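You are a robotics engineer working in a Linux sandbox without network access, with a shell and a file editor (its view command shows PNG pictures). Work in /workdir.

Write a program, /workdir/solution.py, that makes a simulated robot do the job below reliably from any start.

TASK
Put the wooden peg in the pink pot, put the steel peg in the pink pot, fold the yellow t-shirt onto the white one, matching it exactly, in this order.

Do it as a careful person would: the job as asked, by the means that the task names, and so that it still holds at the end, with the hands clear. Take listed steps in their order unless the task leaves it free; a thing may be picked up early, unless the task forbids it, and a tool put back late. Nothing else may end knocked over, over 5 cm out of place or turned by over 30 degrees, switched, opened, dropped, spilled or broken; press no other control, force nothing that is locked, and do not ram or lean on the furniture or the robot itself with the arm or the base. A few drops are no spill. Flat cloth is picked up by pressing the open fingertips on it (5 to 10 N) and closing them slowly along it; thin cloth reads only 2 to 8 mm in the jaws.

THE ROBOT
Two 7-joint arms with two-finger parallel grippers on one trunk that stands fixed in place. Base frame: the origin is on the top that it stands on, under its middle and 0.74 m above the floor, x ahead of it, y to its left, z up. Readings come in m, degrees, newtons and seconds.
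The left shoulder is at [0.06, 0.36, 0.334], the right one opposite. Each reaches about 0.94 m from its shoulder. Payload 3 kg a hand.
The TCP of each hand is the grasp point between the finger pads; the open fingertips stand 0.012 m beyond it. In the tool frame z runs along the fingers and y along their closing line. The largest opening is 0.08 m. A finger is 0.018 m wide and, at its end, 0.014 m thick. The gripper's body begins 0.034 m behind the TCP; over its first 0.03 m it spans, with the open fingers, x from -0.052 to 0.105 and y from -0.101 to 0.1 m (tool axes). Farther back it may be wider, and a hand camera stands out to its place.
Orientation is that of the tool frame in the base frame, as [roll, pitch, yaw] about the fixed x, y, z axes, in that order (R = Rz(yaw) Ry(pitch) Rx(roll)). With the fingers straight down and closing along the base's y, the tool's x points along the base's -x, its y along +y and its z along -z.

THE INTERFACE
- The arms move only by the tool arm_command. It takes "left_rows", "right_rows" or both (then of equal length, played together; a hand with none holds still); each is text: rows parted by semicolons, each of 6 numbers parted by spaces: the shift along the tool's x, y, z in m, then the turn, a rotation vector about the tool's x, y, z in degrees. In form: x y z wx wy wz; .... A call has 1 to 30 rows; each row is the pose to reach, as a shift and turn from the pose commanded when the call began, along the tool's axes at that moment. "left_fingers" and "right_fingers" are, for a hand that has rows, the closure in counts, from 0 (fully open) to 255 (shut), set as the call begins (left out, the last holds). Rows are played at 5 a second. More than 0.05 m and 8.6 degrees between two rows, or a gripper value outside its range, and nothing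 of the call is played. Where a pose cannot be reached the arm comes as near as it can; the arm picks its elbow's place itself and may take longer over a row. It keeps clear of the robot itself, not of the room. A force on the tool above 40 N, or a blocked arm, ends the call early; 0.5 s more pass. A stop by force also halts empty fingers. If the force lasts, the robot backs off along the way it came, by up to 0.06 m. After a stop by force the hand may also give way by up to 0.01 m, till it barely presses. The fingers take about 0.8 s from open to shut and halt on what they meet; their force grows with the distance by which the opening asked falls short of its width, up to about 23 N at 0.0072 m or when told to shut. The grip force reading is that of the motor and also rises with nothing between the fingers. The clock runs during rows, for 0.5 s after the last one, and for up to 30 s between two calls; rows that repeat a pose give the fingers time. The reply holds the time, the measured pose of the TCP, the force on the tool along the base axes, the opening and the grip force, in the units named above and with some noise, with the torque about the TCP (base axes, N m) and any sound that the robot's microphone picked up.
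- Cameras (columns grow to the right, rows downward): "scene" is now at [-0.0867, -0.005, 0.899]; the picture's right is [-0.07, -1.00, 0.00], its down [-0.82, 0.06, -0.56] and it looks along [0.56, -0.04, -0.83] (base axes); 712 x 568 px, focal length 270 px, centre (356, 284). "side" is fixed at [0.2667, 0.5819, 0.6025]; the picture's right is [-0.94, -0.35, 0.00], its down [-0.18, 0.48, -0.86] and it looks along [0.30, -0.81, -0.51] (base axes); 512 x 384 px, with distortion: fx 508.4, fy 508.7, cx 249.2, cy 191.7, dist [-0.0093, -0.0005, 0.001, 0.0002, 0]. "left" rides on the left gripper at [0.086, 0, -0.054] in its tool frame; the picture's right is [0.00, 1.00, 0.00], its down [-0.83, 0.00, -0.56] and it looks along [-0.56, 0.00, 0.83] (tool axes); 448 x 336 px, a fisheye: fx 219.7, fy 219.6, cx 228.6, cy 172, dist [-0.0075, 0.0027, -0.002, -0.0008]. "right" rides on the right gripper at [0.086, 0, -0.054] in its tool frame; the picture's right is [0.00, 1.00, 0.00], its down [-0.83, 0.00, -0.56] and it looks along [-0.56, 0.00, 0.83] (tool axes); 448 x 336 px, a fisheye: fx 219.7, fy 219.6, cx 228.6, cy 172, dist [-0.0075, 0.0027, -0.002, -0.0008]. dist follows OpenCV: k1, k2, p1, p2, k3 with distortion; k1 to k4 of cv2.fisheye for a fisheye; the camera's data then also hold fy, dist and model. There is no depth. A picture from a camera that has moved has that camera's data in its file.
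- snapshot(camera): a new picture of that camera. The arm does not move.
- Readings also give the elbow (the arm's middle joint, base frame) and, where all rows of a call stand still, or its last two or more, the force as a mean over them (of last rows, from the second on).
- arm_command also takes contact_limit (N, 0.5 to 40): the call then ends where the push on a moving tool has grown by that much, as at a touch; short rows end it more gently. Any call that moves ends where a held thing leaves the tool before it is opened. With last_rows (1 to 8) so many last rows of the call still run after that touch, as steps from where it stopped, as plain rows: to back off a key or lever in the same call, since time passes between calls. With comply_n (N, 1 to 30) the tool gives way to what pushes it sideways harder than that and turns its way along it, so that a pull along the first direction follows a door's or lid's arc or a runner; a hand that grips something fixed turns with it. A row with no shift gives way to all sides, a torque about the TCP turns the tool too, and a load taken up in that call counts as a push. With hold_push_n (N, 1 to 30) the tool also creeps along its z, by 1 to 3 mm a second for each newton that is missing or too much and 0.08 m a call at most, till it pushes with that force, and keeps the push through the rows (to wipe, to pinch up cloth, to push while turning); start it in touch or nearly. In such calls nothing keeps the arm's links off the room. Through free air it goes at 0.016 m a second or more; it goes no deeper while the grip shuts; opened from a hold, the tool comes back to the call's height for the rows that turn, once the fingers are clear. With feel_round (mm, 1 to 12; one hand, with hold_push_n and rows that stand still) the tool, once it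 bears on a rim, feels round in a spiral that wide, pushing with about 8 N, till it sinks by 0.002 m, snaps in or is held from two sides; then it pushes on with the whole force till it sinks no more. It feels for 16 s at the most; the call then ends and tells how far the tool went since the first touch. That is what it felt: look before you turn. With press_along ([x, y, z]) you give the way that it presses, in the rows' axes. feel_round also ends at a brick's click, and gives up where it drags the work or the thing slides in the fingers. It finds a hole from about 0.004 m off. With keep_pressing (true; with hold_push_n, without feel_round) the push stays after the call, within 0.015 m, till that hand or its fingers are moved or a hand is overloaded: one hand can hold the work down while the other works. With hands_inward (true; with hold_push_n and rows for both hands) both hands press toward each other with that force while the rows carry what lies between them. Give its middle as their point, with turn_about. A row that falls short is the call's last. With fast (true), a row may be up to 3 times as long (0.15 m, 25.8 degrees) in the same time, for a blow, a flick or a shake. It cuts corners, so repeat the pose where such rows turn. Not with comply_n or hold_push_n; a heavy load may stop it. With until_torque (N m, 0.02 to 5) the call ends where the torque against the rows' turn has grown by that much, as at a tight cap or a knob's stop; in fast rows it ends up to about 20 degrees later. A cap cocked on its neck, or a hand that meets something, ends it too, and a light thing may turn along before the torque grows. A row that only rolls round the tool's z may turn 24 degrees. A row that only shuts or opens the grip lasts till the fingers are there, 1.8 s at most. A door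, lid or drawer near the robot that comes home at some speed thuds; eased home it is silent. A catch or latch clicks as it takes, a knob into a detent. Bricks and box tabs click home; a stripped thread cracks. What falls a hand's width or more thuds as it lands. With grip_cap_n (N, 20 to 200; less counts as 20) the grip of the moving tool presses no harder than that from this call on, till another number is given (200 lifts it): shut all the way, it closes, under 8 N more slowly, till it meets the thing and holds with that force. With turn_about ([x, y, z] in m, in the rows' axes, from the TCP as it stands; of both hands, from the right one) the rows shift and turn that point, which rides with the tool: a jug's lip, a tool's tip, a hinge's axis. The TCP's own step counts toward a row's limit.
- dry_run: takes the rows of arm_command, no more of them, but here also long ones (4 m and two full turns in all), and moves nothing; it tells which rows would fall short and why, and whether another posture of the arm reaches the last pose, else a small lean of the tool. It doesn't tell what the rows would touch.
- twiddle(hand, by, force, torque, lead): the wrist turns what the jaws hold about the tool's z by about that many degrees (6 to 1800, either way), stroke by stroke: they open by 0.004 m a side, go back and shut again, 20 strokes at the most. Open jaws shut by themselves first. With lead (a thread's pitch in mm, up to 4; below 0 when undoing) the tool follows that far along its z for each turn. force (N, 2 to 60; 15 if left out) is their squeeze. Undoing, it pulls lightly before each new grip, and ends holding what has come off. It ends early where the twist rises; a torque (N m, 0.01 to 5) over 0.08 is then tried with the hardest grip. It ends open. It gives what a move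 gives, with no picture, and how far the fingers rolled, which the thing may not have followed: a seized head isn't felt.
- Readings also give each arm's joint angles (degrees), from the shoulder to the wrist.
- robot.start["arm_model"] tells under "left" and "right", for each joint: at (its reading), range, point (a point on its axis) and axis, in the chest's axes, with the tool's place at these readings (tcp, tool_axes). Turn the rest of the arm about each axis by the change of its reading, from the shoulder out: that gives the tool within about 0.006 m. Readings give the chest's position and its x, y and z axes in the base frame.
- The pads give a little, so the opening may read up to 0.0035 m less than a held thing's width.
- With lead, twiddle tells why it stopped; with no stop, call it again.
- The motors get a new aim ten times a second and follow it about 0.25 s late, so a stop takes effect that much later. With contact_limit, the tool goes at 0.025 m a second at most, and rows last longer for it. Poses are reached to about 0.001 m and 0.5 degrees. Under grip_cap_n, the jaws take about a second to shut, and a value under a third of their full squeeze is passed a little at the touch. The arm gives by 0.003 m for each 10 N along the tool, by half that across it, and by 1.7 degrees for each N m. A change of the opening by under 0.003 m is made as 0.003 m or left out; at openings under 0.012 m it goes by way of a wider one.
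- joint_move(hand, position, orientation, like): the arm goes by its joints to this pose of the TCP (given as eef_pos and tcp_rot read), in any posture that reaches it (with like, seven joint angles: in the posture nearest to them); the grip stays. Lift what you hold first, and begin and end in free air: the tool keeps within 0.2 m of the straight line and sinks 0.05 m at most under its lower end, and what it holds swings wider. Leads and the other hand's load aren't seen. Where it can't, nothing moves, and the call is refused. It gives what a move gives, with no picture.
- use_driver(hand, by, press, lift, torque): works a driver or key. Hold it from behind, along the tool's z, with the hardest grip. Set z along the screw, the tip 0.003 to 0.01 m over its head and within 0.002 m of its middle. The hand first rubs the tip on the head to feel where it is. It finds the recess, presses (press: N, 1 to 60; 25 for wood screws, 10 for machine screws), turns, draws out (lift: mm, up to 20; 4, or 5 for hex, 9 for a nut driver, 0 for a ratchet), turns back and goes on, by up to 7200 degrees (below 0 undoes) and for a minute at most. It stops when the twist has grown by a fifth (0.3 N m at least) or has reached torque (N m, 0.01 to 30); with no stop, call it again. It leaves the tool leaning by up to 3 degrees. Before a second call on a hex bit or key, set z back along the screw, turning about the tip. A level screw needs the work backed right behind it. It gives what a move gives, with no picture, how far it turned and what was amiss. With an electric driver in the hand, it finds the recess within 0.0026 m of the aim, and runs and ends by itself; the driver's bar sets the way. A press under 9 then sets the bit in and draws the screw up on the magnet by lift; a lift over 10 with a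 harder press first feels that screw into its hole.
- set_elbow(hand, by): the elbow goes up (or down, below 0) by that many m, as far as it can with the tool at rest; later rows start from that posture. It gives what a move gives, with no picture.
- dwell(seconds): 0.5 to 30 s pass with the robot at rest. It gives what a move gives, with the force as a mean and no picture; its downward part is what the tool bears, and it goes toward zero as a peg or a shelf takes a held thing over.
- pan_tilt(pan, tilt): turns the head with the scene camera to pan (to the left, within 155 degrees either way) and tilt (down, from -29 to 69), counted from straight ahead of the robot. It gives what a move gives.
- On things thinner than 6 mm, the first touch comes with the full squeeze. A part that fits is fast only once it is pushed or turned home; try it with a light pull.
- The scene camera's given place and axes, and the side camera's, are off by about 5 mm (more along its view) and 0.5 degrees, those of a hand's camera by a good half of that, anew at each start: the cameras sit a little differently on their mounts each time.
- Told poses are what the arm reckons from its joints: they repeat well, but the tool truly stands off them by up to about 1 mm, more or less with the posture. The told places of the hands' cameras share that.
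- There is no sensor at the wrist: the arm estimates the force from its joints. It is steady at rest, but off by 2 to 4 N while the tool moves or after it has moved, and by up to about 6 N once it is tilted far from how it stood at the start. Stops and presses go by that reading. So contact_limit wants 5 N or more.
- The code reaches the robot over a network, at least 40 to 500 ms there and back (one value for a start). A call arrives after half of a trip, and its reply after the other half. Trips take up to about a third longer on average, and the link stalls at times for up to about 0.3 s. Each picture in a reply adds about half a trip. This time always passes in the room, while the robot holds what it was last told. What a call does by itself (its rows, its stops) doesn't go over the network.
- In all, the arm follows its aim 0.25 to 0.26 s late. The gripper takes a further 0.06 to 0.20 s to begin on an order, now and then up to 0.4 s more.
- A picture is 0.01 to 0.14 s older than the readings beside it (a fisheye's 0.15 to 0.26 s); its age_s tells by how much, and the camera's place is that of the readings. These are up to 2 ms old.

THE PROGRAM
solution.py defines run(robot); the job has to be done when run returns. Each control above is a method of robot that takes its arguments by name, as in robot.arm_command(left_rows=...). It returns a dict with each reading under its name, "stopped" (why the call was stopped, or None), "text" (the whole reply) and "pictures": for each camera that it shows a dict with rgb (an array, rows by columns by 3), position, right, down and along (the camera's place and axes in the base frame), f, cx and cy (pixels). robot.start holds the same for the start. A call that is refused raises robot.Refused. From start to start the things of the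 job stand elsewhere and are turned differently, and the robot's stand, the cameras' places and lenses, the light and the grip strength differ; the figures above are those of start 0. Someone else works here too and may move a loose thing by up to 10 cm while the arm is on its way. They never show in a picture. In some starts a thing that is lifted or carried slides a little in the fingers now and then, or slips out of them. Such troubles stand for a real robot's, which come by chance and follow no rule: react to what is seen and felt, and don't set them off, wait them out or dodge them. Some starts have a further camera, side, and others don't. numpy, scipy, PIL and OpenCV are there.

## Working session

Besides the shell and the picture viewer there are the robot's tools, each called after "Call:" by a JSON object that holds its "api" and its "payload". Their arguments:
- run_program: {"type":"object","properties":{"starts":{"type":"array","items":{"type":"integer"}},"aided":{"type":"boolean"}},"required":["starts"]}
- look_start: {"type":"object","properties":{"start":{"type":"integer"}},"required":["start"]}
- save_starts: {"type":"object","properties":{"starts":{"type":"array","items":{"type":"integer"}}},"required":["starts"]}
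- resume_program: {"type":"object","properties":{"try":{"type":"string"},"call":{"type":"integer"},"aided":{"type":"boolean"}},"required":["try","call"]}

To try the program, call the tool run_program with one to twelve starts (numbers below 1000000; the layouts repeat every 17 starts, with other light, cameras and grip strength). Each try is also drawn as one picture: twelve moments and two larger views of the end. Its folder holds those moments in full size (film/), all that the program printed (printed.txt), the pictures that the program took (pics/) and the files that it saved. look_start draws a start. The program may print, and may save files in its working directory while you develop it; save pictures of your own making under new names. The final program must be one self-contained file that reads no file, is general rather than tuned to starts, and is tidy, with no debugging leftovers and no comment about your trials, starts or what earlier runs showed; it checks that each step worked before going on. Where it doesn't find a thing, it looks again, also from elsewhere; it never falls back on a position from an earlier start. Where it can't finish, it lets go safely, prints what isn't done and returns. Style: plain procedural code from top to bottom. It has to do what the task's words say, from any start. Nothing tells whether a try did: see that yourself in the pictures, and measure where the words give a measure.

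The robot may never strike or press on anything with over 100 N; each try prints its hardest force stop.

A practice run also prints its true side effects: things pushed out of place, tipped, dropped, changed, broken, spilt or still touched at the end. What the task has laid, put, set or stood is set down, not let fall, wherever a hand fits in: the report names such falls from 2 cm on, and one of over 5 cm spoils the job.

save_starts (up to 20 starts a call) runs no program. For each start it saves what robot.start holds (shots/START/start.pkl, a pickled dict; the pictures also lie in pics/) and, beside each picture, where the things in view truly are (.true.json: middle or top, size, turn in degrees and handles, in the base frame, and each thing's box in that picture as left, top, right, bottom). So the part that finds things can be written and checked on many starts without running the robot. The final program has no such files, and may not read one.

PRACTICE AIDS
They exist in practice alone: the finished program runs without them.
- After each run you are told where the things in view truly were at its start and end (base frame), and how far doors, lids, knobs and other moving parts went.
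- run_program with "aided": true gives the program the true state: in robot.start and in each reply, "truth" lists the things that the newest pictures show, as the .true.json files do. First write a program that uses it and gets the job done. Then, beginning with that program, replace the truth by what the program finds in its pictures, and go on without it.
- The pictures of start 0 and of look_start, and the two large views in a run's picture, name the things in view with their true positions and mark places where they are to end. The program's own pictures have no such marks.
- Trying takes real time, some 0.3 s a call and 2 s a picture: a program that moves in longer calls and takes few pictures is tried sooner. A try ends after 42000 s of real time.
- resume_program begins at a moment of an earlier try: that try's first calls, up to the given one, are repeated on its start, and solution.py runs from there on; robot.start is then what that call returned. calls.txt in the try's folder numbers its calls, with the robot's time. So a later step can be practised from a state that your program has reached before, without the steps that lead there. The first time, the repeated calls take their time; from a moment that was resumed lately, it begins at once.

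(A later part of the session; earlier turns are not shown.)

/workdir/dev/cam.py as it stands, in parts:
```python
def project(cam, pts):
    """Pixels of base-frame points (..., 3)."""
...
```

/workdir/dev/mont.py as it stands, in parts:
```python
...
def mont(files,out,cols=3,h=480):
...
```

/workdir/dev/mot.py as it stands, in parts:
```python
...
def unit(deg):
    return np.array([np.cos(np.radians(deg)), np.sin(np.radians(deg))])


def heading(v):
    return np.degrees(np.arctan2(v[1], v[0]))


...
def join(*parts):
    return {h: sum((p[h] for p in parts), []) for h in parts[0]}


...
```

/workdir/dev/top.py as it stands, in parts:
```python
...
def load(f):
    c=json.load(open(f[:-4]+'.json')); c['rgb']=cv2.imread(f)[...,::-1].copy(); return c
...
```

```bash
cd /workdir && cat dev/e4.py dev/top.py dev/seq.py dev/mk.sh dev/fake.py dev/t2.py dev/mont.py
```

```text
import os

PRESS = 0.012


def pick_yaw(hand, closing, points, away=None):
    """Of the yaws that close the jaws along a heading, the one that suits joint 7 and keeps the camera from the other hand."""
    best = None
    for k in range(-3, 4):
        yaw = closing - 90 + 180 * k
        q7 = [SIDE[hand] * (yaw + d - heading(np.array(p[:2]) - SHOULDER[hand])) for p, d in points]
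        cost = 10 * max(0, max(q7) - 98, -188 - min(q7)) + 0.1 * abs(yaw - S["aim"][hand][3])
        if away is not None:
            cost += 100 * (unit(yaw) @ away)
        if best is None or cost < best[0]:
            best = (cost, yaw)
    return best[1]


def lean(yaw, toward, deg):
    """Pitch and roll that lean the fingertips toward a heading."""
    return [deg * np.cos(np.radians(toward - yaw)), deg * np.sin(np.radians(toward - yaw))]


def descend(grips, width, z=PRESS, high=0.13):
    """grips: hand -> (xy, yaw)."""
    rows = sample({h: [[*g[0], high, g[1], 0, 0], [*g[0], z + 0.02, g[1], 0, 0]] for h, g in grips.items()})
    rows = join(rows, sample({h: [[*g[0], z, g[1], 0, 0]] for h, g in grips.items()}, speed=0.04, start=last(rows)))
    play(rows, {h: width for h in grips})
    tell("pressed")


def closing_rows(grips, shift, n=7):
    out = {}
    for h in grips:
        q = S["aim"][h]
        d = np.array([*shift[h], 0, 0, 0, 0])
        out[h] = [q + d * f + [0, 0, 0.0003 * (i % 2), 0, 0, 0] for i, f in enumerate([0.5, 1] + [1] * (n - 2))]
    return out


def release(back, width=0.03, up=0.1):
    rows = {h: [S["aim"][h] + [0, 0, 0.0003 * (i % 2 + 1), 0, 0, 0] for i in range(4)] for h in back}
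    rows = join(rows, sample({h: [rows[h][-1] + [*back[h], 0.012, 0, 0, 0]] for h in back}, speed=0.08, start=last(rows)))
    rows = join(rows, sample({h: [[*rows[h][-1][:2], up + rows[h][-1][2], rows[h][-1][3], 0, 0]] for h in back}, start=last(rows)))
    play(rows, {h: width for h in back})


def look(c, tag):
    move({"left": [[0.5, 0.42, 0.3, S["aim"]["left"][3], 0, 0]], "right": [[0.45, -0.3, 0.3, S["aim"]["right"][3], 0, 0]]})
    snap("scene")
    move({"left": [[c[0] + 0.05, c[1] + 0.02, 0.42, -90, -20, 0]]})
    snap("left")
    t = truth("yellow")
    say(tag, {k: v for k, v in t.items() if k not in ("name", "box")})
    tell(tag)
    return t


def assign(a, b):
    cost = lambda r: r * r + 50 * max(0, r - 0.77, 0.3 - r)
    ca = sum(cost(np.linalg.norm(p[:2] - SHOULDER[h])) for h, p in (("left", a), ("right", b)))
    cb = sum(cost(np.linalg.norm(p[:2] - SHOULDER[h])) for h, p in (("left", b), ("right", a)))
    return {"left": a, "right": b} if ca < cb else {"left": b, "right": a}


def fold_over(pts, n, line, P, end_z=0.022):
    """pts: hand -> edge point; n: direction of the fold; line: a point on the crease."""
    W, bite = P["W"], P["bite"]
    grips, r = {}, {}
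    for h in pts:
        other = pts["left" if h == "right" else "right"] if len(pts) == 2 else None
        away = None if other is None else (pts[h] - other) / np.linalg.norm(pts[h] - other) * (1 if np.linalg.norm(pts[h] - other) < 0.26 else 0.1)
        r[h] = (line - pts[h]) @ n
        grips[h] = (pts[h] + n * (bite - W / 2), pick_yaw(h, heading(n), [(pts[h], 0), (pts[h] + 2 * r[h] * n, 0)], away))
    descend(grips, W)
    rows = closing_rows(grips, {h: n * (W / 2 - 0.004) for h in grips})
    steps = max(8, int(max(r.values()) / 0.014))
    for h in grips:
        q = rows[h][-1]
        a = r[h] - bite
        for t in np.linspace(0, 1, steps + 1)[1:]:
            s = (1 - np.cos(np.pi * t)) / 2
            z = PRESS + (end_z - PRESS) * t + P["arc"] * a * np.sin(np.pi * t)
            rows[h].append(np.array([*(q[:2] + n * s * (2 * a + P["over"])), z, q[3], *lean(q[3], heading(-n), P["tilt"] * np.clip(2 * t - 1, 0, 1) if steps > 12 else P["tilt"] * t)]))
    play(rows, {h: 0 for h in grips})
    tell("folded")
    snap("scene")
    release({h: n * 0.02 for h in grips})


def run(robot):
    begin(robot)
    key = int(os.getcwd().split("start")[-1])
    P = dict(W=0.035, bite=0.02, arc=0.75, over=0.0, tilt=20, closing="across")
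    P.update({2: {}, 5: dict(bite=0.028, W=0.04), 12: dict(tilt=0, over=0.008), 8: {}, 3: dict(bite=0.015, W=0.03, tilt=25), 13: dict(W=0.05, bite=0.03, arc=0.9, over=0.008)}[key])
    say(key, P)
    typeB = key in (3, 8)
    oc = np.array(truth("yellow")["own_corners"])[:, :2]
    pts = assign(oc[2], oc[3])
    u = (pts["left"] - pts["right"]) / np.linalg.norm(pts["left"] - pts["right"])
    ang = heading(u) - 90
    descend({h: (pts[h] - SIDE[h] * 0.006 * u, ang - 90 * SIDE[h]) for h in HANDS}, 0.05, z=0.0125, high=0.16)
    rows = closing_rows(pts, {h: np.zeros(2) for h in HANDS})
    cy = 0.14
    way = lambda x, z, half, cy=cy: {h: [x, cy + SIDE[h] * half, z, -90 * SIDE[h], 0, 0] for h in HANDS}
    legs = [{h: rows[h][-1] + [*(SIDE[h] * 0.02 * u), 0.08, 0, 0, 0] for h in HANDS}, way(0.36, 0.38, 0.195), way(0.33, 0.32, 0.2), way(0.64, 0.035, 0.2)]
    play(join(rows, sample({h: [l[h] for l in legs] for h in HANDS}, start=last(rows))), {h: 0 for h in HANDS})
    tell("laid")
    release({h: np.array([0.02, 0]) for h in HANDS}, 0.05)
    t = look([0.48, cy], "open")
    oc = np.array(t["own_corners"])[:, :2]
    pts = assign(oc[0], oc[1])
    u = (pts["left"] - pts["right"]) / np.linalg.norm(pts["left"] - pts["right"])
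    ang = heading(u) - 90
    n = unit(ang)
    descend({h: (pts[h] - SIDE[h] * 0.014 * u + n * (P["bite"] - P["W"] / 2), ang - 90 * SIDE[h]) for h in HANDS}, P["W"])
    rows = closing_rows(pts, {h: n * 0.01 for h in HANDS})
    half = np.linalg.norm(pts["left"] - pts["right"]) / 2 - 0.014
    if typeB:
        a, d, hem = 35, 215, np.array([0.265, 0.0])
    else:
        a, d, hem = 5, 5, np.array([0.67, 0.11])
    way = lambda s, z, tilt: {h: [*(hem + unit(d) * s + SIDE[h] * half * unit(a + 90)), z, a - 90 * SIDE[h], *lean(a - 90 * SIDE[h], d + 180, tilt)] for h in HANDS}
    legs = [{h: rows[h][-1] + [*(n * 0.08), 0.2, 0, 0, 0] for h in HANDS}, way(-0.25, 0.5, 0), way(-0.45, 0.5, 25 if typeB else 35)]
    play(join(rows, sample({h: [l[h] for l in legs] for h in HANDS}, start=last(rows))), {h: 0 for h in HANDS})
    tell("hang"); snap("scene"); snap("side")
    legs = [way(-0.45, 0.44, 25 if typeB else 35), way(-0.07, 0.07, 10), way(0, 0.022, 10)]
    move({h: [l[h] for l in legs] for h in HANDS})
    tell("laid")
    release({h: unit(d) * 0.02 for h in HANDS})
    t = look(hem - unit(d) * 0.21, "flat")
    oc, neck = np.array(t["own_corners"])[:, :2], np.array(t["neck"])[:2]
    mid = (oc[0] + oc[1]) / 2
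    ax = (neck - mid) / np.linalg.norm(neck - mid)
    v = np.array([-ax[1], ax[0]])
    for sign in (1, -1):
        hemp = max(oc[:2], key=lambda p: sign * (p - mid) @ v) + ax * 0.014
        slv = max(oc[2:], key=lambda p: sign * (p - mid) @ v)
        fold_over(assign(hemp, slv), -sign * v, mid + sign * v * 0.088, P)
        t = look(mid + ax * 0.21, "side")
        oc = np.array(t["own_corners"])[:, :2]
    neck = np.array(t["neck"])[:2]
    L = (neck - mid) @ ax
    fold_over(assign(mid + v * 0.068, mid - v * 0.068), ax, mid + ax * L / 2, dict(P, W=0.04, bite=0.025), end_z=0.032)
    t = look(mid + ax * 0.32, "half")
    cs = np.array(t["corners"])[:, :2]
    s = sorted((cs - mid) @ ax)
    lat = (cs - mid) @ v
    e = mid + ax * (s[0] + s[1]) / 2 + v * (lat.max() + lat.min()) / 2
    move({"left": [[0.5, 0.5, 0.3, S["aim"]["left"][3], 0, 0]]})
    snap("left")
    w = truth("folded white")
    pc, pa = np.array(w["centre"][:2]), unit(w["yaw"] - 90)
    turn = wrap(heading(pa) - heading(ax))
    opts = []
    for tn in (turn, turn - 360, turn + 360):
        y = pick_yaw("left", heading(ax), [(e, 0), (pc + pa * 0.11, tn)])
        opts.append((max(abs(y - heading(e - SHOULDER["left"]) + 45), abs(y + tn - heading(pc - SHOULDER["left"]) + 45)), y, tn))
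    _, yaw, turn = min(opts)
    descend({"left": (e + ax * 0.008, yaw)}, 0.055, z=0.014)
    rows = closing_rows(["left"], {"left": ax * 0.015})
    y2 = yaw + turn
    path = [[*(e + ax * 0.06), 0.14, yaw, 0, 0], [*(e + ax * 0.11), 0.28, yaw, 0, 0], [*(pc - pa * 0.12), 0.32, y2, 0, 0]]
    play(join(rows, sample({"left": path}, start=last(rows))), {"left": 0})
    tell("hang"); snap("scene"); snap("side"); snap("left")
    say(truth("yellow"))
    move({"left": [[*(pc - pa * 0.115), 0.27, y2, 0, 0], [*(pc + pa * 0.04), 0.115, y2, *lean(y2, heading(-pa), 20)], [*(pc + pa * 0.095), 0.07, y2, *lean(y2, heading(-pa), 30)]]}, speed=0.12)
    tell("on pile"); snap("scene")
    release({"left": pa * 0.035}, 0.045)
    move({"left": [[pc[0] + 0.0, pc[1], 0.3, 0, -20, 0]]})
    snap("left"); snap("scene"); say(truth("yellow")); say(truth("folded white")); tell("end")
import sys,json,cv2,numpy as np
sys.path.insert(0,'/workdir/dev')
from base import project
def load(f):
    c=json.load(open(f[:-4]+'.json')); c['rgb']=cv2.imread(f)[...,::-1].copy(); return c
def top(c,x0=0.05,x1=0.78,y0=-0.3,y1=0.72,res=0.0015,z=0.003,grid=True):
    xs=np.arange(x1,x0,-res); ys=np.arange(y1,y0,-res)
    P=np.stack(np.broadcast_arrays(xs[:,None],ys[None,:],z),-1)
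    uv=project(c,P).astype(np.float32)
    im=cv2.remap(c['rgb'][...,::-1].copy(),uv[...,0],uv[...,1],cv2.INTER_CUBIC)
    if grid:
        for x in np.arange(np.ceil(x0*10)/10,x1,0.1):
            cv2.putText(im,'%.1f'%x,(0,int((x1-x)/res)+4),0,0.4,(0,0,200),1)
            for y in np.arange(np.ceil(y0*10)/10,y1,0.1):
                cv2.drawMarker(im,(int((y1-y)/res),int((x1-x)/res)),(0,0,200),0,5)
        for y in np.arange(np.ceil(y0*10)/10,y1,0.1):
            cv2.putText(im,'%.1f'%y,(int((y1-y)/res)-10,im.shape[0]-3),0,0.4,(0,0,200),1)
    return im
if __name__=="__main__":
    from mont import mont
    ims=[]
    for f in sys.argv[3:]:
        if f.startswith('r:'): ims.append(f[2:]); continue
        im=top(load(f)); cv2.putText(im,f.replace('runs/','').replace('pics/','')[:-4],(25,18),0,0.6,(0,0,255),2); ims.append(im)
    mont(ims,sys.argv[1],int(sys.argv[2]),487)
import sys,glob; sys.path.insert(0,'/workdir/dev')
from top import *
from mont import mont
ims=[]
for s in sys.argv[2:]:
    fs=sorted(glob.glob(f'runs/{s}/pics/*_left.png'))[1:]
    row=[]
    for f in fs[:5]:
        im=top(load(f),x0=0.1,x1=0.74,y0=-0.2,y1=0.44,res=0.0018); cv2.putText(im,s+' '+f.split('/')[-1][:3],(25,18),0,0.5,(0,0,255),1); row.append(im)
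    while len(row)<5: row.append(np.zeros_like(row[0]))
    im=top(load(fs[-1]),x0=0.35,x1=0.75,y0=0.35,y1=0.75,res=0.4/row[0].shape[0],z=0.05); row.append(im)
    ims+=row
mont(ims,sys.argv[1],6,330)
#!/bin/bash
cd /workdir; cat "$@" > solution.py; python3 -c "import ast;ast.parse(open('solution.py').read())"
"""A kinematic stand-in for the robot: checks rows and catches slips in the code before a real try."""
import numpy as np, pickle, json, os, sys
from scipy.spatial.transform import Rotation as Rot
class Fake:
    class Refused(Exception): pass
    def __init__(s, start, truths=None):
        s.start=pickle.load(open(f'/workdir/shots/{start}/start.pkl','rb'))
        s.truth=json.load(open(f'/workdir/shots/{start}/pics/000_scene.true.json'))['things']
        s.start['truth']=s.truth
        s.r=dict(s.start); s.t=0; s.truths=truths or []; s.log=[]
        s.p={h:np.array(s.r[h+'_eef_pos']) for h in ('left','right')}
        s.R={h:Rot.from_euler('xyz',s.r[h+'_tcp_rot'],degrees=True) for h in ('left','right')}
        s.yaw={h:0.0 for h in s.p}
    def arm_command(s,**a):
        n=None
        for h in s.p:
            if h+'_rows' not in a:
                assert h+'_fingers' not in a; continue
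            rows=np.array([[float(v) for v in r.split()] for r in a[h+'_rows'].split(';')])
            assert 1<=len(rows)<=30 and n in (None,len(rows)); n=len(rows)
            k=3 if a.get('fast') else 1
            pp,pr=np.zeros(3),Rot.identity()
            for r in rows:
                R=Rot.from_rotvec(r[3:],degrees=True)
                assert np.linalg.norm(r[:3]-pp)<=0.05*k,(h,r,pp)
                assert np.degrees((pr.inv()*R).magnitude())<=8.6*k,(h,np.degrees((pr.inv()*R).magnitude()))
                pp,pr=r[:3],R
                M=(s.R[h]*R).as_matrix(); y=np.degrees(np.arctan2(-M[1,0],-M[0,0]))
                s.yaw[h]+=(y-s.yaw[h]+180)%360-180
                p=s.p[h]+s.R[h].apply(pp); sg=1 if h=='left' else -1
                d=p[:2]-[0.06,0.36*sg]; q7=sg*(s.yaw[h]-np.degrees(np.arctan2(d[1],d[0])))
                if not -200<q7<110 or not 0.26<np.hypot(*d)<0.795: s.log.append((round(s.t,1),h,p.round(2).tolist(),round(q7),round(np.hypot(*d),2)))
            s.p[h]=p; s.R[h]=s.R[h]*pr
            s.r[h+'_eef_pos']=p.tolist(); s.r[h+'_tcp_rot']=s.R[h].as_euler('xyz',degrees=True).tolist()
            s.r[h+'_joint angles']=[0]*6+[q7]
            if h+'_fingers' in a: s.r[h+'_gripper_width']=max(0.005,0.08*(1-a[h+'_fingers']/255))
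        s.t+=n*0.2+0.8; s.r['time_s']=s.t
        return dict(s.r)
    def snapshot(s,camera):
        if camera=='left' and s.truths: s.truth=s.truths.pop(0)
        return dict(s.r,truth=s.truth)
    def dwell(s,seconds): return dict(s.r)
    def pan_tilt(s,**a): return dict(s.r)
import sys,os,importlib; sys.path[:0]=['/workdir/dev','/workdir']
from fake import *
for k,hem,d in((2,(0.67,0.11),5),(8,(0.265,0),215)):
    import solution; importlib.reload(solution); U=solution.unit
    os.chdir(f'/tmp/f_start{k}')
    hem=np.array(hem);P=lambda a,b:[*(hem-U(d)*a+U(d+90)*b),0]
    W=dict(name='folded white',centre=[0.55,0.55,0],yaw=90)
    f=[dict(name='yellow',own_corners=[P(0,.157),P(0,-.157),P(.32,.23),P(.32,-.23)],neck=P(.42,0),corners=[P(.21,.09),P(.21,-.09),P(.43,.09),P(.43,-.09)]),W]
    F=Fake(k,[[dict(name='yellow',own_corners=[[.36,.3,0],[.38,-.02,0],[.64,.3,0],[.64,0,0]])],f])
    solution.run(F); print(F.t,F.log[::3])
import sys,cv2,numpy as np,os
def mont(files,out,cols=3,h=480):
    ims=[]
    for f in files:
        im=cv2.imread(f) if isinstance(f,str) else f
        im=cv2.resize(im,(int(im.shape[1]*h/im.shape[0]),h),interpolation=cv2.INTER_CUBIC if im.shape[0]<h else cv2.INTER_AREA)
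        if isinstance(f,str): cv2.putText(im,os.path.basename(f)[:-4],(5,18),0,0.6,(0,0,255),2)
        ims.append(im)
    w=max(i.shape[1] for i in ims)
    ims=[np.pad(i,((0,0),(0,w-i.shape[1]),(0,0))) for i in ims]
    cols=min(cols,len(ims))
    while len(ims)%cols: ims.append(np.zeros_like(ims[0]))
    cv2.imwrite(out,np.vstack([np.hstack(ims[i:i+cols]) for i in range(0,len(ims),cols)]))
if __name__=="__main__":
    mont(sys.argv[4:],sys.argv[1],int(sys.argv[2]),int(sys.argv[3]))
```

View /workdir/start0/pics/000_scene.png

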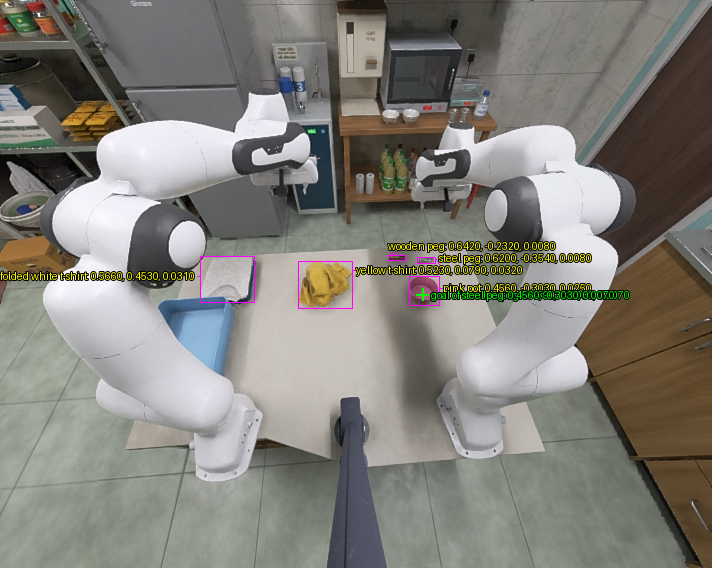

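```bash
cd /workdir && python3 dev/seq.py v/m.png 005_start2 005_start12 005_start8 005_start13 && cat shots/8/pics/000_scene.true.json | python3 -m json.tool --compact | head -c 3500; echo; cat runs/005_start8/log.txt | cut -c1-420
```

```text
{"time_s":0.0,"things":[{"name":"wooden peg","centre":[0.616,-0.16,0.008],"size":[0.072,0.019,0.016],"yaw":155.0,"tilt":0,"foot_top_z":[0.0,0.016],"box":[405,255,416,271]},{"name":"pink pot","centre":[0.473,-0.251,0.025],"size":[0.11,0.11,0.051],"yaw":-40.0,"tilt":0,"foot_top_z":[0.0,0.051],"box":[423,277,455,308]},{"name":"steel peg","centre":[0.654,-0.275,0.008],"size":[0.072,0.019,0.016],"yaw":90.0,"tilt":0,"foot_top_z":[0.0,0.016],"box":[430,255,449,261]},{"name":"yellow t-shirt","centre":[0.517,0.161,0.032],"corners":[[0.469,0.278,0.008],[0.418,0.205,0.002],[0.588,0.061,0.004],[0.618,0.11,0.004]],"top_z":0.111,"own_corners":[[0.596,0.165,0.001],[0.524,0.157,0.001],[0.468,0.259,0.001],[0.572,0.084,0.001]],"lies_open":0.2,"neck":[0.433,0.183,0.005],"box":[292,255,353,302]},{"name":"folded white t-shirt","centre":[0.552,0.528,0.031],"size":[0.189,0.229,0.021],"yaw":96.0,"tilt":0,"foot_top_z":[0.021,0.042],"box":[201,241,257,287]},{"name":"folded blue t-shirt","centre":[0.552,0.521,0.01],"size":[0.189,0.229,0.021],"yaw":93.0,"tilt":0,"foot_top_z":[-0.002,0.022],"box":[205,244,261,289]}]}

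8 {'W': 0.035, 'bite': 0.02, 'arc': 0.75, 'over': 0.0, 'tilt': 20, 'closing': 'across'}
[pressed] t=5.0 real=101 | l 0.472 0.254 0.015 -59 0 -0 F[-3.0, 2.1, 17.5] w0.0501 | r 0.569 0.090 0.017 121 0 -0 F[-0.8, 1.0, 8.2] w0.0499
[laid] t=13.6 real=434 | l 0.639 0.339 0.035 -90 -0 0 F[-1.0, -0.4, 1.0] w0.0044 | r 0.639 -0.060 0.035 90 -0 0 F[-0.9, 2.2, 1.4] w0.0064
open {'centre': [0.582, 0.116, 0.008], 'corners': [[0.43, 0.285, 0.002], [0.393, -0.023, 0.004], [0.654, -0.085, 0.024], [0.663, 0.345, 0.006]], 'top_z': 0.037, 'own_corners': [[0.393, -0.023, 0.004], [0.43, 0.285, 0.002], [0.659, 0.334, 0.007], [0.645, -0.065, 0.025]], 'lies_open': 0.61, 'neck': [0.553, 0.123, 0.006]}
[open] t=21.8 real=479 | l 0.530 0.159 0.421 -90 -20 0 F[-2.1, 2.5, -0.8] w0.0499 | r 0.450 -0.300 0.300 90 -0 -0 F[0.6, 1.9, 1.1] w0.0497
[pressed] t=25.4 real=497 | l 0.432 0.271 0.014 -97 0 0 F[-2.2, -0.2, 10.9] w0.0345 | r 0.398 -0.009 0.014 83 0 -0 F[0.0, 0.8, 5.4] w0.0354
   resync right [-0.021 -0.014 -0.     0.1    0.1    3.2  ]
[hang] t=31.3 real=605 | l 0.553 0.374 0.500 -55 0 25 F[-1.6, -1.7, -0.8] w0.0023 | r 0.693 0.128 0.500 125 0 -22 F[0.1, 0.5, 1.2] w0.0023
[laid] t=37.5 real=713 | l 0.184 0.115 0.021 -55 0 10 F[0.1, 1.3, 1.5] w0.0023 | r 0.347 -0.115 0.021 125 -0 -10 F[0.2, 2.4, 1.2] w0.0023
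   resync left [-0.     0.    -0.014  0.1    0.1    1.3  ]
   resync left [-0.332 -0.316 -0.18   0.1    0.1    1.4  ]
   resync right [-0.11   0.159 -0.153 -0.2   -0.1   -0.3  ]
flat {'centre': [0.437, 0.125, 0.005], 'corners': [[0.45, 0.353, 0.005], [0.167, 0.123, 0.009], [0.348, -0.133, 0.005], [0.657, 0.094, 0.006]], 'top_z': 0.032, 'own_corners': [[0.348, -0.133, 0.005], [0.167, 0.123, 0.009], [0.414, 0.296, 0.008], [0.608, 0.027, 0.01]], 'lies_open': 0.93, 'neck': [0.589, 0.244, 0.002]}
[flat] t=44.8 real=760 | l 0.487 0.139 0.420 -90 -20 -0 F[-1.2, 0.0, -0.9] w0.0304 | r 0.340 -0.141 0.147 125 -0 -0 F[0.5, 2.2, 0.0] w0.0304
[pressed] t=49.6 real=807 | l 0.417 0.292 0.018 -143 0 -0 F[0.8, -2.2, 15.9] w0.0297 | r 0.178 0.129 0.014 37 -0 -0 F[0.2, -0.3, 5.7] w0.0352
[folded] t=53.2 real=927 | l 0.471 0.220 0.023 -143 -0 -20 F[-1.0, 1.2, 4.0] w0.0041 | r 0.245 0.040 0.022 37 -0 20 F[-0.2, -0.1, 2.3] w0.0025
side {'centre': [0.449, 0.107, 0.007], 'corners': [[0.523, 0.309, 0.009], [0.209, 0.052, 0.002], [0.347, -0.134, 0.008], [0.655, 0.082, 0.006]], 'top_z': 0.044, 'own_corners': [[0.347, -0.134, 0.008], [0.258, 0.016, 0.02], [0.467, 0.229, 0.015], [0.607, 0.026, 0.01]], 'lies_open': 0.74, 'neck': [0.589, 0.244, 0.002]}
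[side] t=63.0 real=1029 | l 0.476 0.140 0.420 -90 -20 0 F[-1.9, -0.6, 0.9] w0.0301 | r 0.451 -0.299 0.301 37 -0 0 F[-0.3, 1.8, 1.6] w0.0297
[pressed] t=66.6 real=1052 | l 0.607 0.026 0.016 -143 -0 -0 F[-1.7, 0.7, 10.0] w0.0354 | r 0.356 -0.124 0.014 37 -0 0 F[-1.2, -1.3, 16.4] w0.0354
[folded] t=70.2 real=1124 | l 0.505 0.161 0.022 -143 -0 20 F[-0.3, 0.3, 3.8] w0.0057 | r 0.289 -0.036 0.022 37 -0 -20 F[1.8, 2.3, 1.9] w0.0023
side {'centre': [0.43, 0.132, 0.009], 'corners': [[0.521, 0.31, 0.01], [0.209, 0.054, 0.002], [0.303, -0.077, 0.009], [0.631, 0.175, 0.007]], 'top_z': 0.043, 'own_corners': [[0.275, -0.038, 0.013], [0.257, 0.018, 0.02], [0.467, 0.229, 0.015], [0.502, 0.167, 0.021]], 'lies_open': 0.5, 'neck': [0.586, 0.248, 0.002]}
[side] t=79.6 real=1217 | l 0.476 0.141 0.421 -90 -20 -0 F[-0.8, -0.4, 0.8] w0.0297 | r 0.451 -0.300 0.300 37 -0 0 F[-0.2, 1.5, 1.1] w0.0304
[pressed] t=84.1 real=1241 | l 0.221 0.053 0.015 -53 0 0 F[-3.7, 0.7, 19.2] w0.0396 | r 0.301 -0.056 0.015 127 -0 -0 F[0.4, 0.1, 13.3] w0.0391
   resync left [-3.00e-03 -3.00e-03  2.90e-02 -3.11e-01  1.00e-01  3.20e+00]
   resync right [-0.013 -0.008  0.046  0.089 -0.2   -4.7  ]
[folded] t=89.5 real=1355 | l 0.522 0.278 0.061 -53 0 -17 F[-2.1, 0.1, 1.7] w0.0028 | r 0.594 0.164 0.078 127 -0 15 F[0.3, 1.6, 0.4] w0.0032
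   resync left [-7.00e-03 -8.00e-03 -1.06e-01 -0.00e+00 -0.00e+00 -1.69e+01]
   resync right [-1.60e-02 -1.20e-02 -1.12e-01 -1.00e-01 -1.00e-01  1.53e+01]
half {'centre': [0.494, 0.155, 0.014], 'corners': [[0.518, 0.312, 0.01], [0.375, 0.188, 0.022], [0.542, -0.023, 0.005], [0.633, 0.177, 0.008]], 'top_z': 0.046, 'own_corners': [[0.608, 0.026, 0.008], [0.575, 0.205, 0.03], [0.463, 0.231, 0.016], [0.507, 0.158, 0.023]], 'lies_open': 0.37, 'neck': [0.585, 0.249, 0.002]}
[half] t=99.3 real=1481 | l 0.565 0.210 0.419 -90 -20 -0 F[-1.0, 0.3, 1.7] w0.0297 | r 0.452 -0.301 0.301 127 0 0 F[0.5, 0.6, 1.2] w0.0301
[pressed] t=106.6 real=1520 | l 0.462 0.092 0.019 -53 0 0 F[-4.1, -0.5, 18.4] w0.0545 | r 0.451 -0.301 0.301 127 -0 0 F[1.3, 0.0, 1.5] w0.0301
[hang] t=111.8 real=1666 | l 0.433 0.516 0.320 -84 -0 -0 F[0.3, -0.6, 0.7] w0.0113 | r 0.452 -0.301 0.301 127 0 0 F[1.2, 0.4, 0.8] w0.0301
{'name': 'yellow t-shirt', 'centre': [0.433, 0.519, 0.225], 'corners': [[0.479, 0.614, 0.236], [0.372, 0.548, 0.119], [0.411, 0.42, 0.236], [0.493, 0.436, 0.198]], 'top_z': 0.334, 'own_corners': [[0.442, 0.425, 0.192], [0.487, 0.534, 0.182], [0.356, 0.489, 0.069], [0.459, 0.537, 0.249]], 'lies_open': 0.13, 'neck': [0.455, 0.547, 0.115]}
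[on pile] t=116.2 real=1795 | l 0.647 0.537 0.070 -84 0 -30 F[-2.4, 1.5, 4.1] w0.0108 | r 0.451 -0.301 0.301 127 -0 0 F[1.1, 0.3, 1.1] w0.0301
{'name': 'yellow t-shirt', 'centre': [0.566, 0.534, 0.064], 'corners': [[0.572, 0.634, 0.044], [0.399, 0.492, 0.084], [0.646, 0.44, 0.041], [0.663, 0.554, 0.072]], 'top_z': 0.111, 'own_corners': [[0.542, 0.44, 0.045], [0.567, 0.542, 0.043], [0.409, 0.494, 0.083], [0.581, 0.56, 0.055]], 'lies_open': 0.25, 'neck': [0.48, 0.541, 0.043]}
{'name': 'folded white t-shirt', 'centre': [0.552, 0.528, 0.031], 'size': [0.189, 0.229, 0.021], 'yaw': 96.0, 'tilt': 0, 'foot_top_z': [0.021, 0.042]}
[end] t=122.6 real=1897 | l 0.552 0.528 0.299 0 -20 -0 F[-0.1, 0.1, 0.3] w0.0446 | r 0.452 -0.300 0.300 127 0 0 F[1.3, 1.1, 0.7] w0.0301
```

View /workdir/v/m.png

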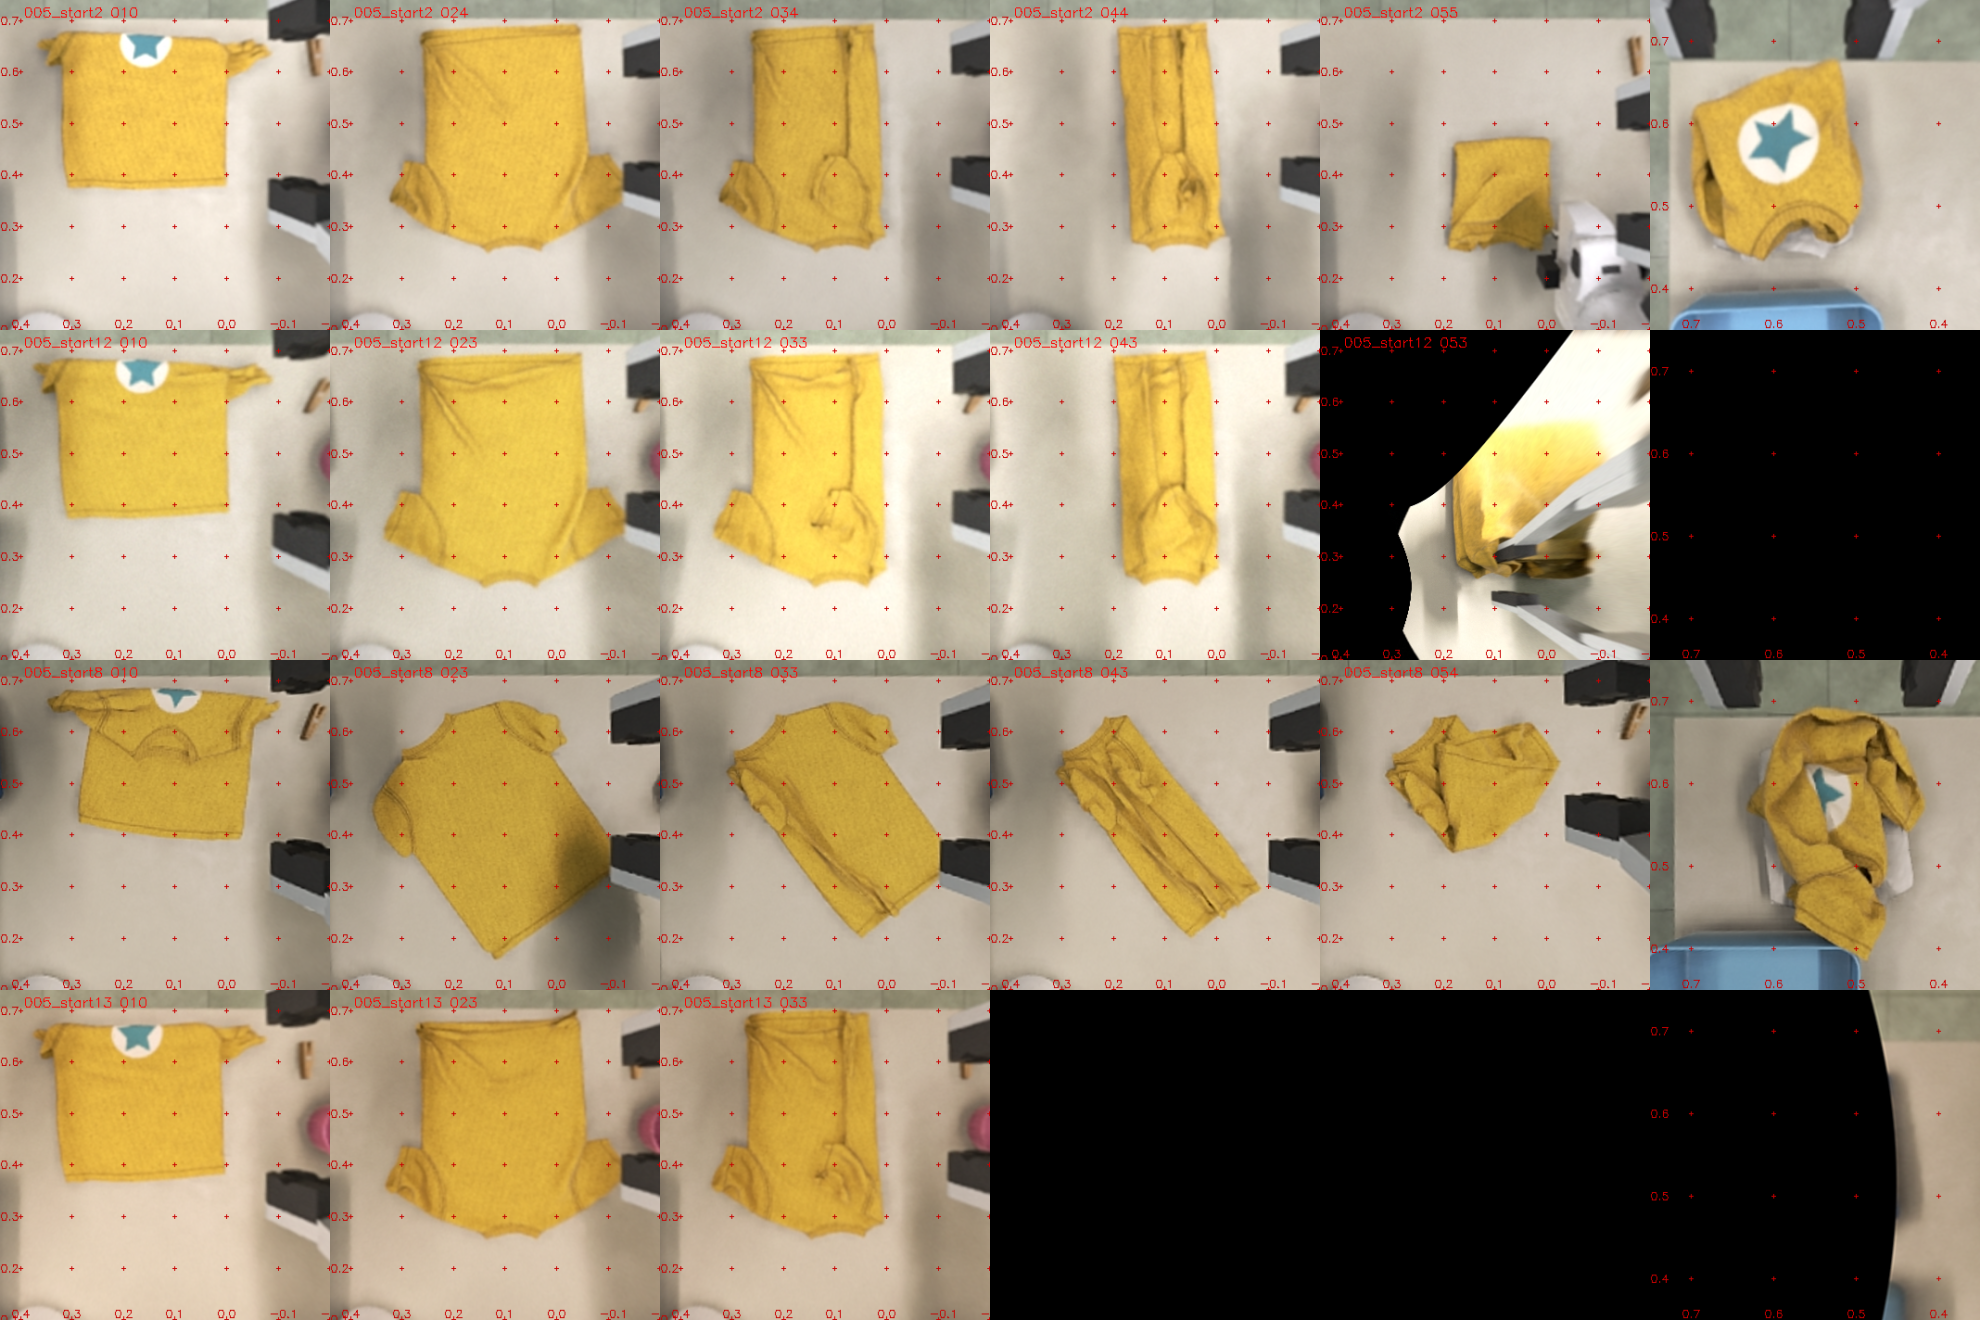

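```bash
cd /workdir && python3 - <<'E'
import json,glob,pickle
for k in range(17):
    T={}
    for f in glob.glob(f'shots/{k}/pics/*.true.json'):
        for t in json.load(open(f))['things']: T[t['name']]=t
    s=pickle.load(open(f'shots/{k}/start.pkl','rb'))
    g=lambda n:(T[n]['centre'][:2],T[n].get('yaw')) if n in T else None
    print(k,'pot',g('pink pot')[0],'pile',g('folded white t-shirt'),'wood',g('wooden peg'),'steel',g('steel peg'),list(s['pictures']))
E
python3 dev/mont.py v/m.png 6 270 $(for k in 0 1 2 3 4 5 6 7 8 9 10 11 12 13 14 15 16; do echo shots/$k/pics/000_scene.png; done)
```

```text
0 pot [0.456, -0.303] pile ([0.566, 0.453], 89.0) wood ([0.642, -0.232], 88.0) steel ([0.62, -0.354], 94.0) ['scene', 'right', 'left', 'side']
1 pot [0.513, -0.149] pile None wood ([0.646, -0.149], -71.0) steel ([0.614, -0.293], 85.0) ['scene', 'right', 'left', 'side']
2 pot [0.473, -0.267] pile None wood ([0.631, -0.171], -175.0) steel ([0.615, -0.311], -99.0) ['scene', 'right', 'left', 'side']
3 pot [0.47, -0.215] pile ([0.54, 0.539], 87.0) wood ([0.613, -0.123], -54.0) steel ([0.607, -0.271], 59.0) ['scene', 'right', 'left', 'side']
4 pot [0.515, -0.225] pile None wood ([0.647, -0.185], 149.0) steel ([0.645, -0.278], 98.0) ['scene', 'right', 'left', 'side']
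5 pot [0.467, -0.243] pile None wood ([0.612, -0.142], 103.0) steel ([0.609, -0.268], 94.0) ['scene', 'right', 'left', 'side']
6 pot [0.491, -0.21] pile None wood ([0.652, -0.125], -101.0) steel ([0.623, -0.309], 17.0) ['scene', 'right', 'left', 'side']
7 pot [0.507, -0.194] pile ([0.552, 0.563], 90.0) wood ([0.645, -0.139], 1.0) steel ([0.62, -0.25], 90.0) ['scene', 'right', 'left', 'side']
8 pot [0.473, -0.251] pile ([0.552, 0.528], 96.0) wood ([0.616, -0.16], 155.0) steel ([0.654, -0.275], 90.0) ['scene', 'right', 'left', 'side']
9 pot [0.471, -0.222] pile None wood ([0.645, -0.162], 172.0) steel ([0.631, -0.299], -157.0) ['scene', 'right', 'left', 'side']
10 pot [0.494, -0.175] pile None wood ([0.623, -0.132], -18.0) steel ([0.628, -0.288], 55.0) ['scene', 'right', 'left', 'side']
11 pot [0.518, -0.185] pile None wood ([0.649, -0.147], -18.0) steel ([0.617, -0.302], -3.0) ['scene', 'right', 'left', 'side']
12 pot [0.485, -0.224] pile None wood ([0.608, -0.166], 148.0) steel ([0.617, -0.29], 46.0) ['scene', 'right', 'left', 'side']
13 pot [0.476, -0.206] pile None wood ([0.607, -0.152], 179.0) steel ([0.65, -0.306], 108.0) ['scene', 'right', 'left', 'side']
14 pot [0.521, -0.227] pile None wood ([0.645, -0.158], -138.0) steel ([0.647, -0.284], 120.0) ['scene', 'right', 'left', 'side']
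15 pot [0.083, -0.096] pile ([0.636, 0.349], 46.0) wood ([0.219, -0.171], 38.0) steel ([0.151, -0.259], 45.0) ['scene', 'right', 'left', 'side']
16 pot [0.492, -0.207] pile ([0.556, 0.542], 90.0) wood ([0.647, -0.14], 118.0) steel ([0.629, -0.244], 25.0) ['scene', 'right', 'left', 'side']
```

View /workdir/v/m.png

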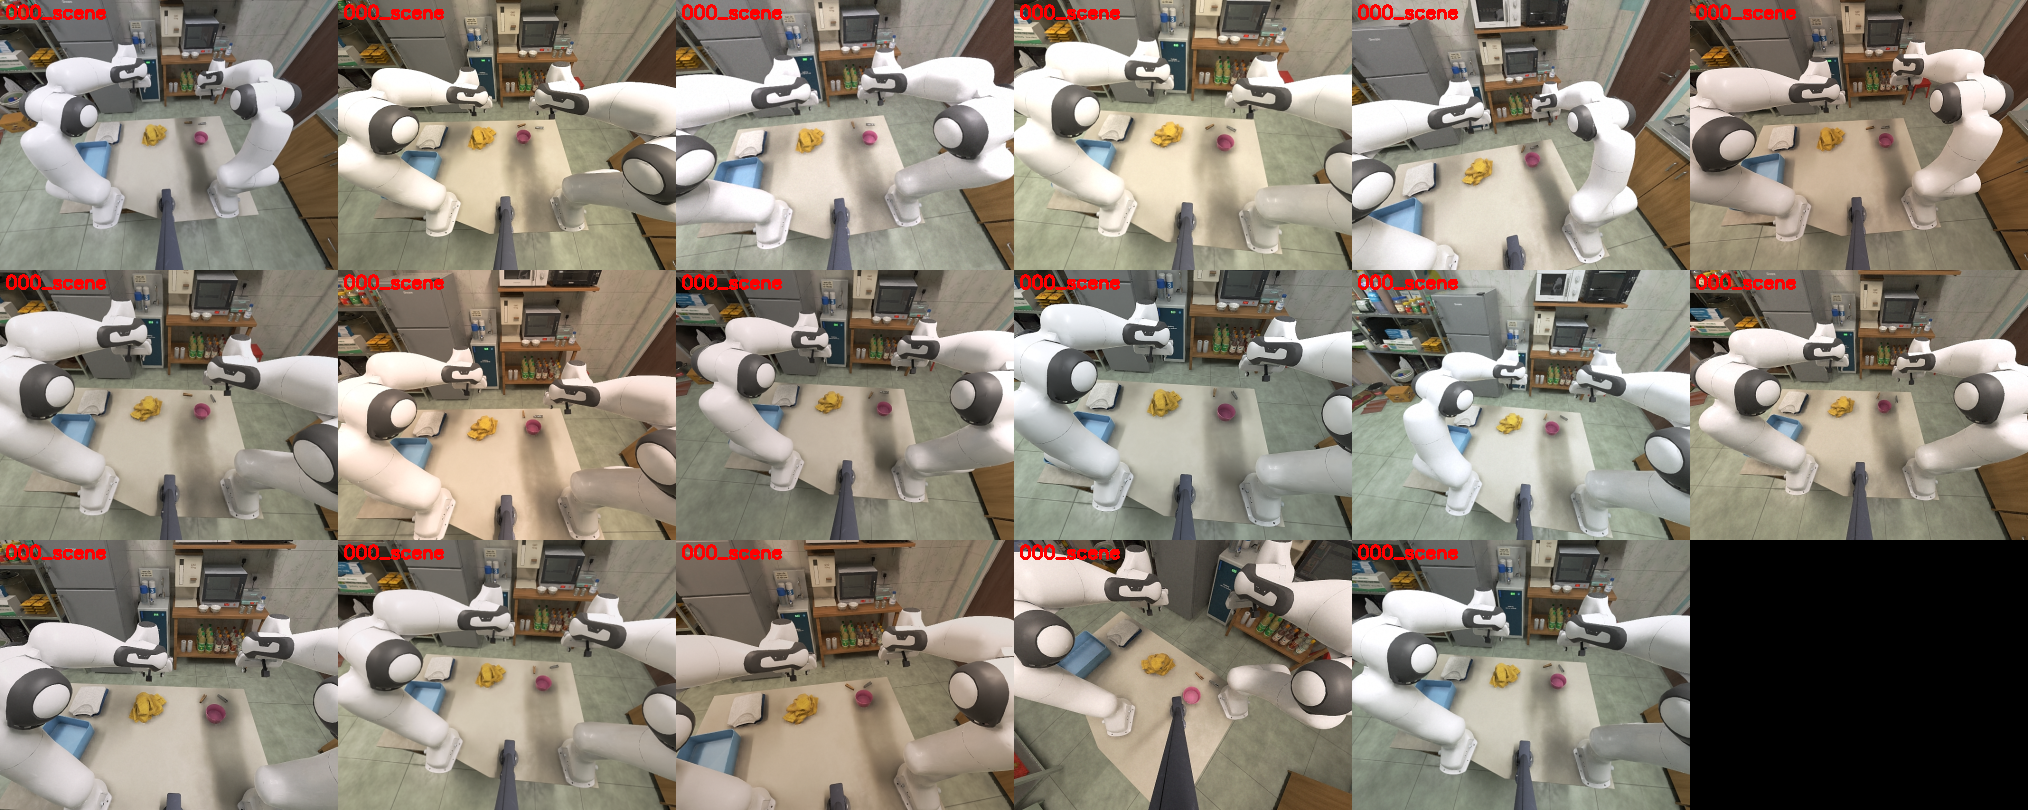

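```bash
cd /workdir && cat > dev/see.py <<'E'


CELL = 0.002
GRID = np.stack(np.meshgrid(np.arange(-0.2, 1.0, CELL), np.arange(-0.9, 1.0, CELL), indexing="ij"), -1)


def cell_of(xy):
    return tuple(np.round((np.asarray(xy) - GRID[0, 0]) / CELL).astype(int).T)


def top_view(cam, z):
    """The picture as seen from straight above on the plane at height z, and where it has data."""
    px = project(cam, np.dstack([GRID, np.full(GRID.shape[:2], z)])).astype(np.float32)
    rows, cols = cam["rgb"].shape[:2]
    seen = (px[..., 0] > 1) & (px[..., 0] < cols - 2) & (px[..., 1] > 1) & (px[..., 1] < rows - 2)
    return cv2.remap(cam["rgb"].astype(np.float32), px[..., 0], px[..., 1], cv2.INTER_LINEAR), seen


def disc(radius):
    n = 2 * int(round(radius / CELL)) + 1
    return cv2.getStructuringElement(cv2.MORPH_ELLIPSE, (n, n))


def morph(mask, op, radius):
    return cv2.morphologyEx(mask.astype(np.uint8), op, disc(radius)) > 0


def blobs(mask, least):
    """The connected parts of a mask with at least that area, largest first."""
    n, labels, stats, _ = cv2.connectedComponentsWithStats(mask.astype(np.uint8))
    return [labels == i for i in 1 + np.argsort(-stats[1:, 4]) if stats[i, 4] * CELL ** 2 >= least]


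def yellow_mask(rgb):
    hue, sat, val = cv2.split(cv2.cvtColor(rgb / 255, cv2.COLOR_RGB2HSV))
    return (hue > 28) & (hue < 68) & (sat > 0.46) & (val > 0.12)


def find_shirt(cam, near, z=0.005):
    view, seen = top_view(cam, z)
    parts = blobs(morph(yellow_mask(view) & seen, cv2.MORPH_OPEN, 0.002), 0.006)
    parts = [p for p in parts if np.linalg.norm(GRID[p] - near, axis=1).min() < 0.2]
    if not parts:
        return None
    cloth = parts[0]
    whole = ndimage.binary_fill_holes(morph(cloth, cv2.MORPH_CLOSE, 0.004))
    return {"mask": whole, "points": GRID[whole], "print": GRID[morph(whole & ~cloth, cv2.MORPH_OPEN, 0.004)], "area": whole.sum() * CELL ** 2,
            "view": view, "cut": bool((morph(whole, cv2.MORPH_DILATE, 0.006) & ~seen).any())}


def local(points, origin, angle):
    """Points as (along, to the left) of a heading."""
    return (points - origin) @ np.array([unit(angle), unit(angle + 90)]).T


def placed(points, origin, angle):
    return origin + np.asarray(points, float) @ np.array([unit(angle), unit(angle + 90)])


def span(st, axis, at, half=0.006):
    """Least and greatest of one local coordinate where the other one has a given value."""
    values = st[np.abs(st[:, 1 - axis] - at) < half, axis]
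    return np.array([values.min(), values.max()]) if len(values) else np.array([np.nan, np.nan])


def find_hem(shirt):
    """The end of the outline that is square and as wide as the body: its middle, the heading into the shirt, its corners."""
    pts, best = shirt["points"], None
    for angle in np.arange(0, 360, 2.0):
        st = local(pts[::3], np.zeros(2), angle)
        start = np.percentile(st[:, 0], 0.5)
        end = st[st[:, 0] < start + 0.14]
        low, high = np.percentile(end[:, 1], [0.5, 99.5])
        fill = 3 * len(end) * CELL ** 2 / (0.142 * (high - low + 0.004))
        score = fill - 2 * max(0, abs(high - low - BODY_WIDTH) - 0.015)
        if best is None or score > best[0]:
            best = (score, angle, placed([start, (low + high) / 2], np.zeros(2), angle))
    score, angle, middle = best
    st = local(pts, middle, angle)
    corners = []
    for side in (1, -1):
        near = st[st[:, 0] < 0.06]
        corners.append(near[np.argsort(near[:, 0] - side * near[:, 1])[:6]].mean(0) + [-0.003, side * 0.003])
    corners = placed(corners, middle, angle)
    return {"score": score, "angle": angle, "middle": corners.mean(0), "corners": corners}
E
cat > dev/t3.py <<'E'
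import sys,glob,json; sys.path.insert(0,'/workdir/dev')
from scipy import ndimage
src=''.join(open('/workdir/dev/'+f).read() for f in ('mot.py','cam.py','see.py')); BODY_WIDTH=0.315
exec(src)
from top import load
from mont import mont
def draw(sh,marks=(),txt='',box=(0.1,0.8,-0.25,0.5)):
    im=np.clip(sh['view'][...,::-1],0,255).astype(np.uint8).copy()
    cs,_=cv2.findContours(sh['mask'].astype(np.uint8),cv2.RETR_EXTERNAL,cv2.CHAIN_APPROX_NONE); cv2.drawContours(im,cs,-1,(255,0,0),1)
    for p in marks:
        i,j=cell_of(p); cv2.circle(im,(int(j),int(i)),3,(0,0,255),-1)
    (i0,j0),(i1,j1)=cell_of([box[0],box[2]]),cell_of([box[1],box[3]])
    im=im[i0:i1,j0:j1][::-1,::-1].copy(); 
    for k,t in enumerate(txt.split('\n')): cv2.putText(im,t,(3,14+16*k),0,0.5,(0,0,255),1)
    return im
if __name__=='__main__':
    ims=[]
    for s in (2,3,5,8,12,13):
        for f in sorted(glob.glob(f'/workdir/runs/005_start{s}/pics/*_left.png'))[1:4]:
            t=time.time(); sh=find_shirt(load(f),np.array([0.45,0.1])); h=find_hem(sh)
            ims.append(draw(sh,h['corners'],'%d %s sc %.3f a %.0f w %.3f A %.3f\n pr %.4f cut %d'%(s,f[-12:-9],h['score'],h['angle'],np.linalg.norm(h['corners'][0]-h['corners'][1]),sh['area'],len(sh['print'])*4e-6,sh['cut'])))
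    print(time.time()-t)
    mont(ims,'/workdir/v/m.png',6,310)
E
python3 dev/t3.py
```

```text
0.10971665382385254
```

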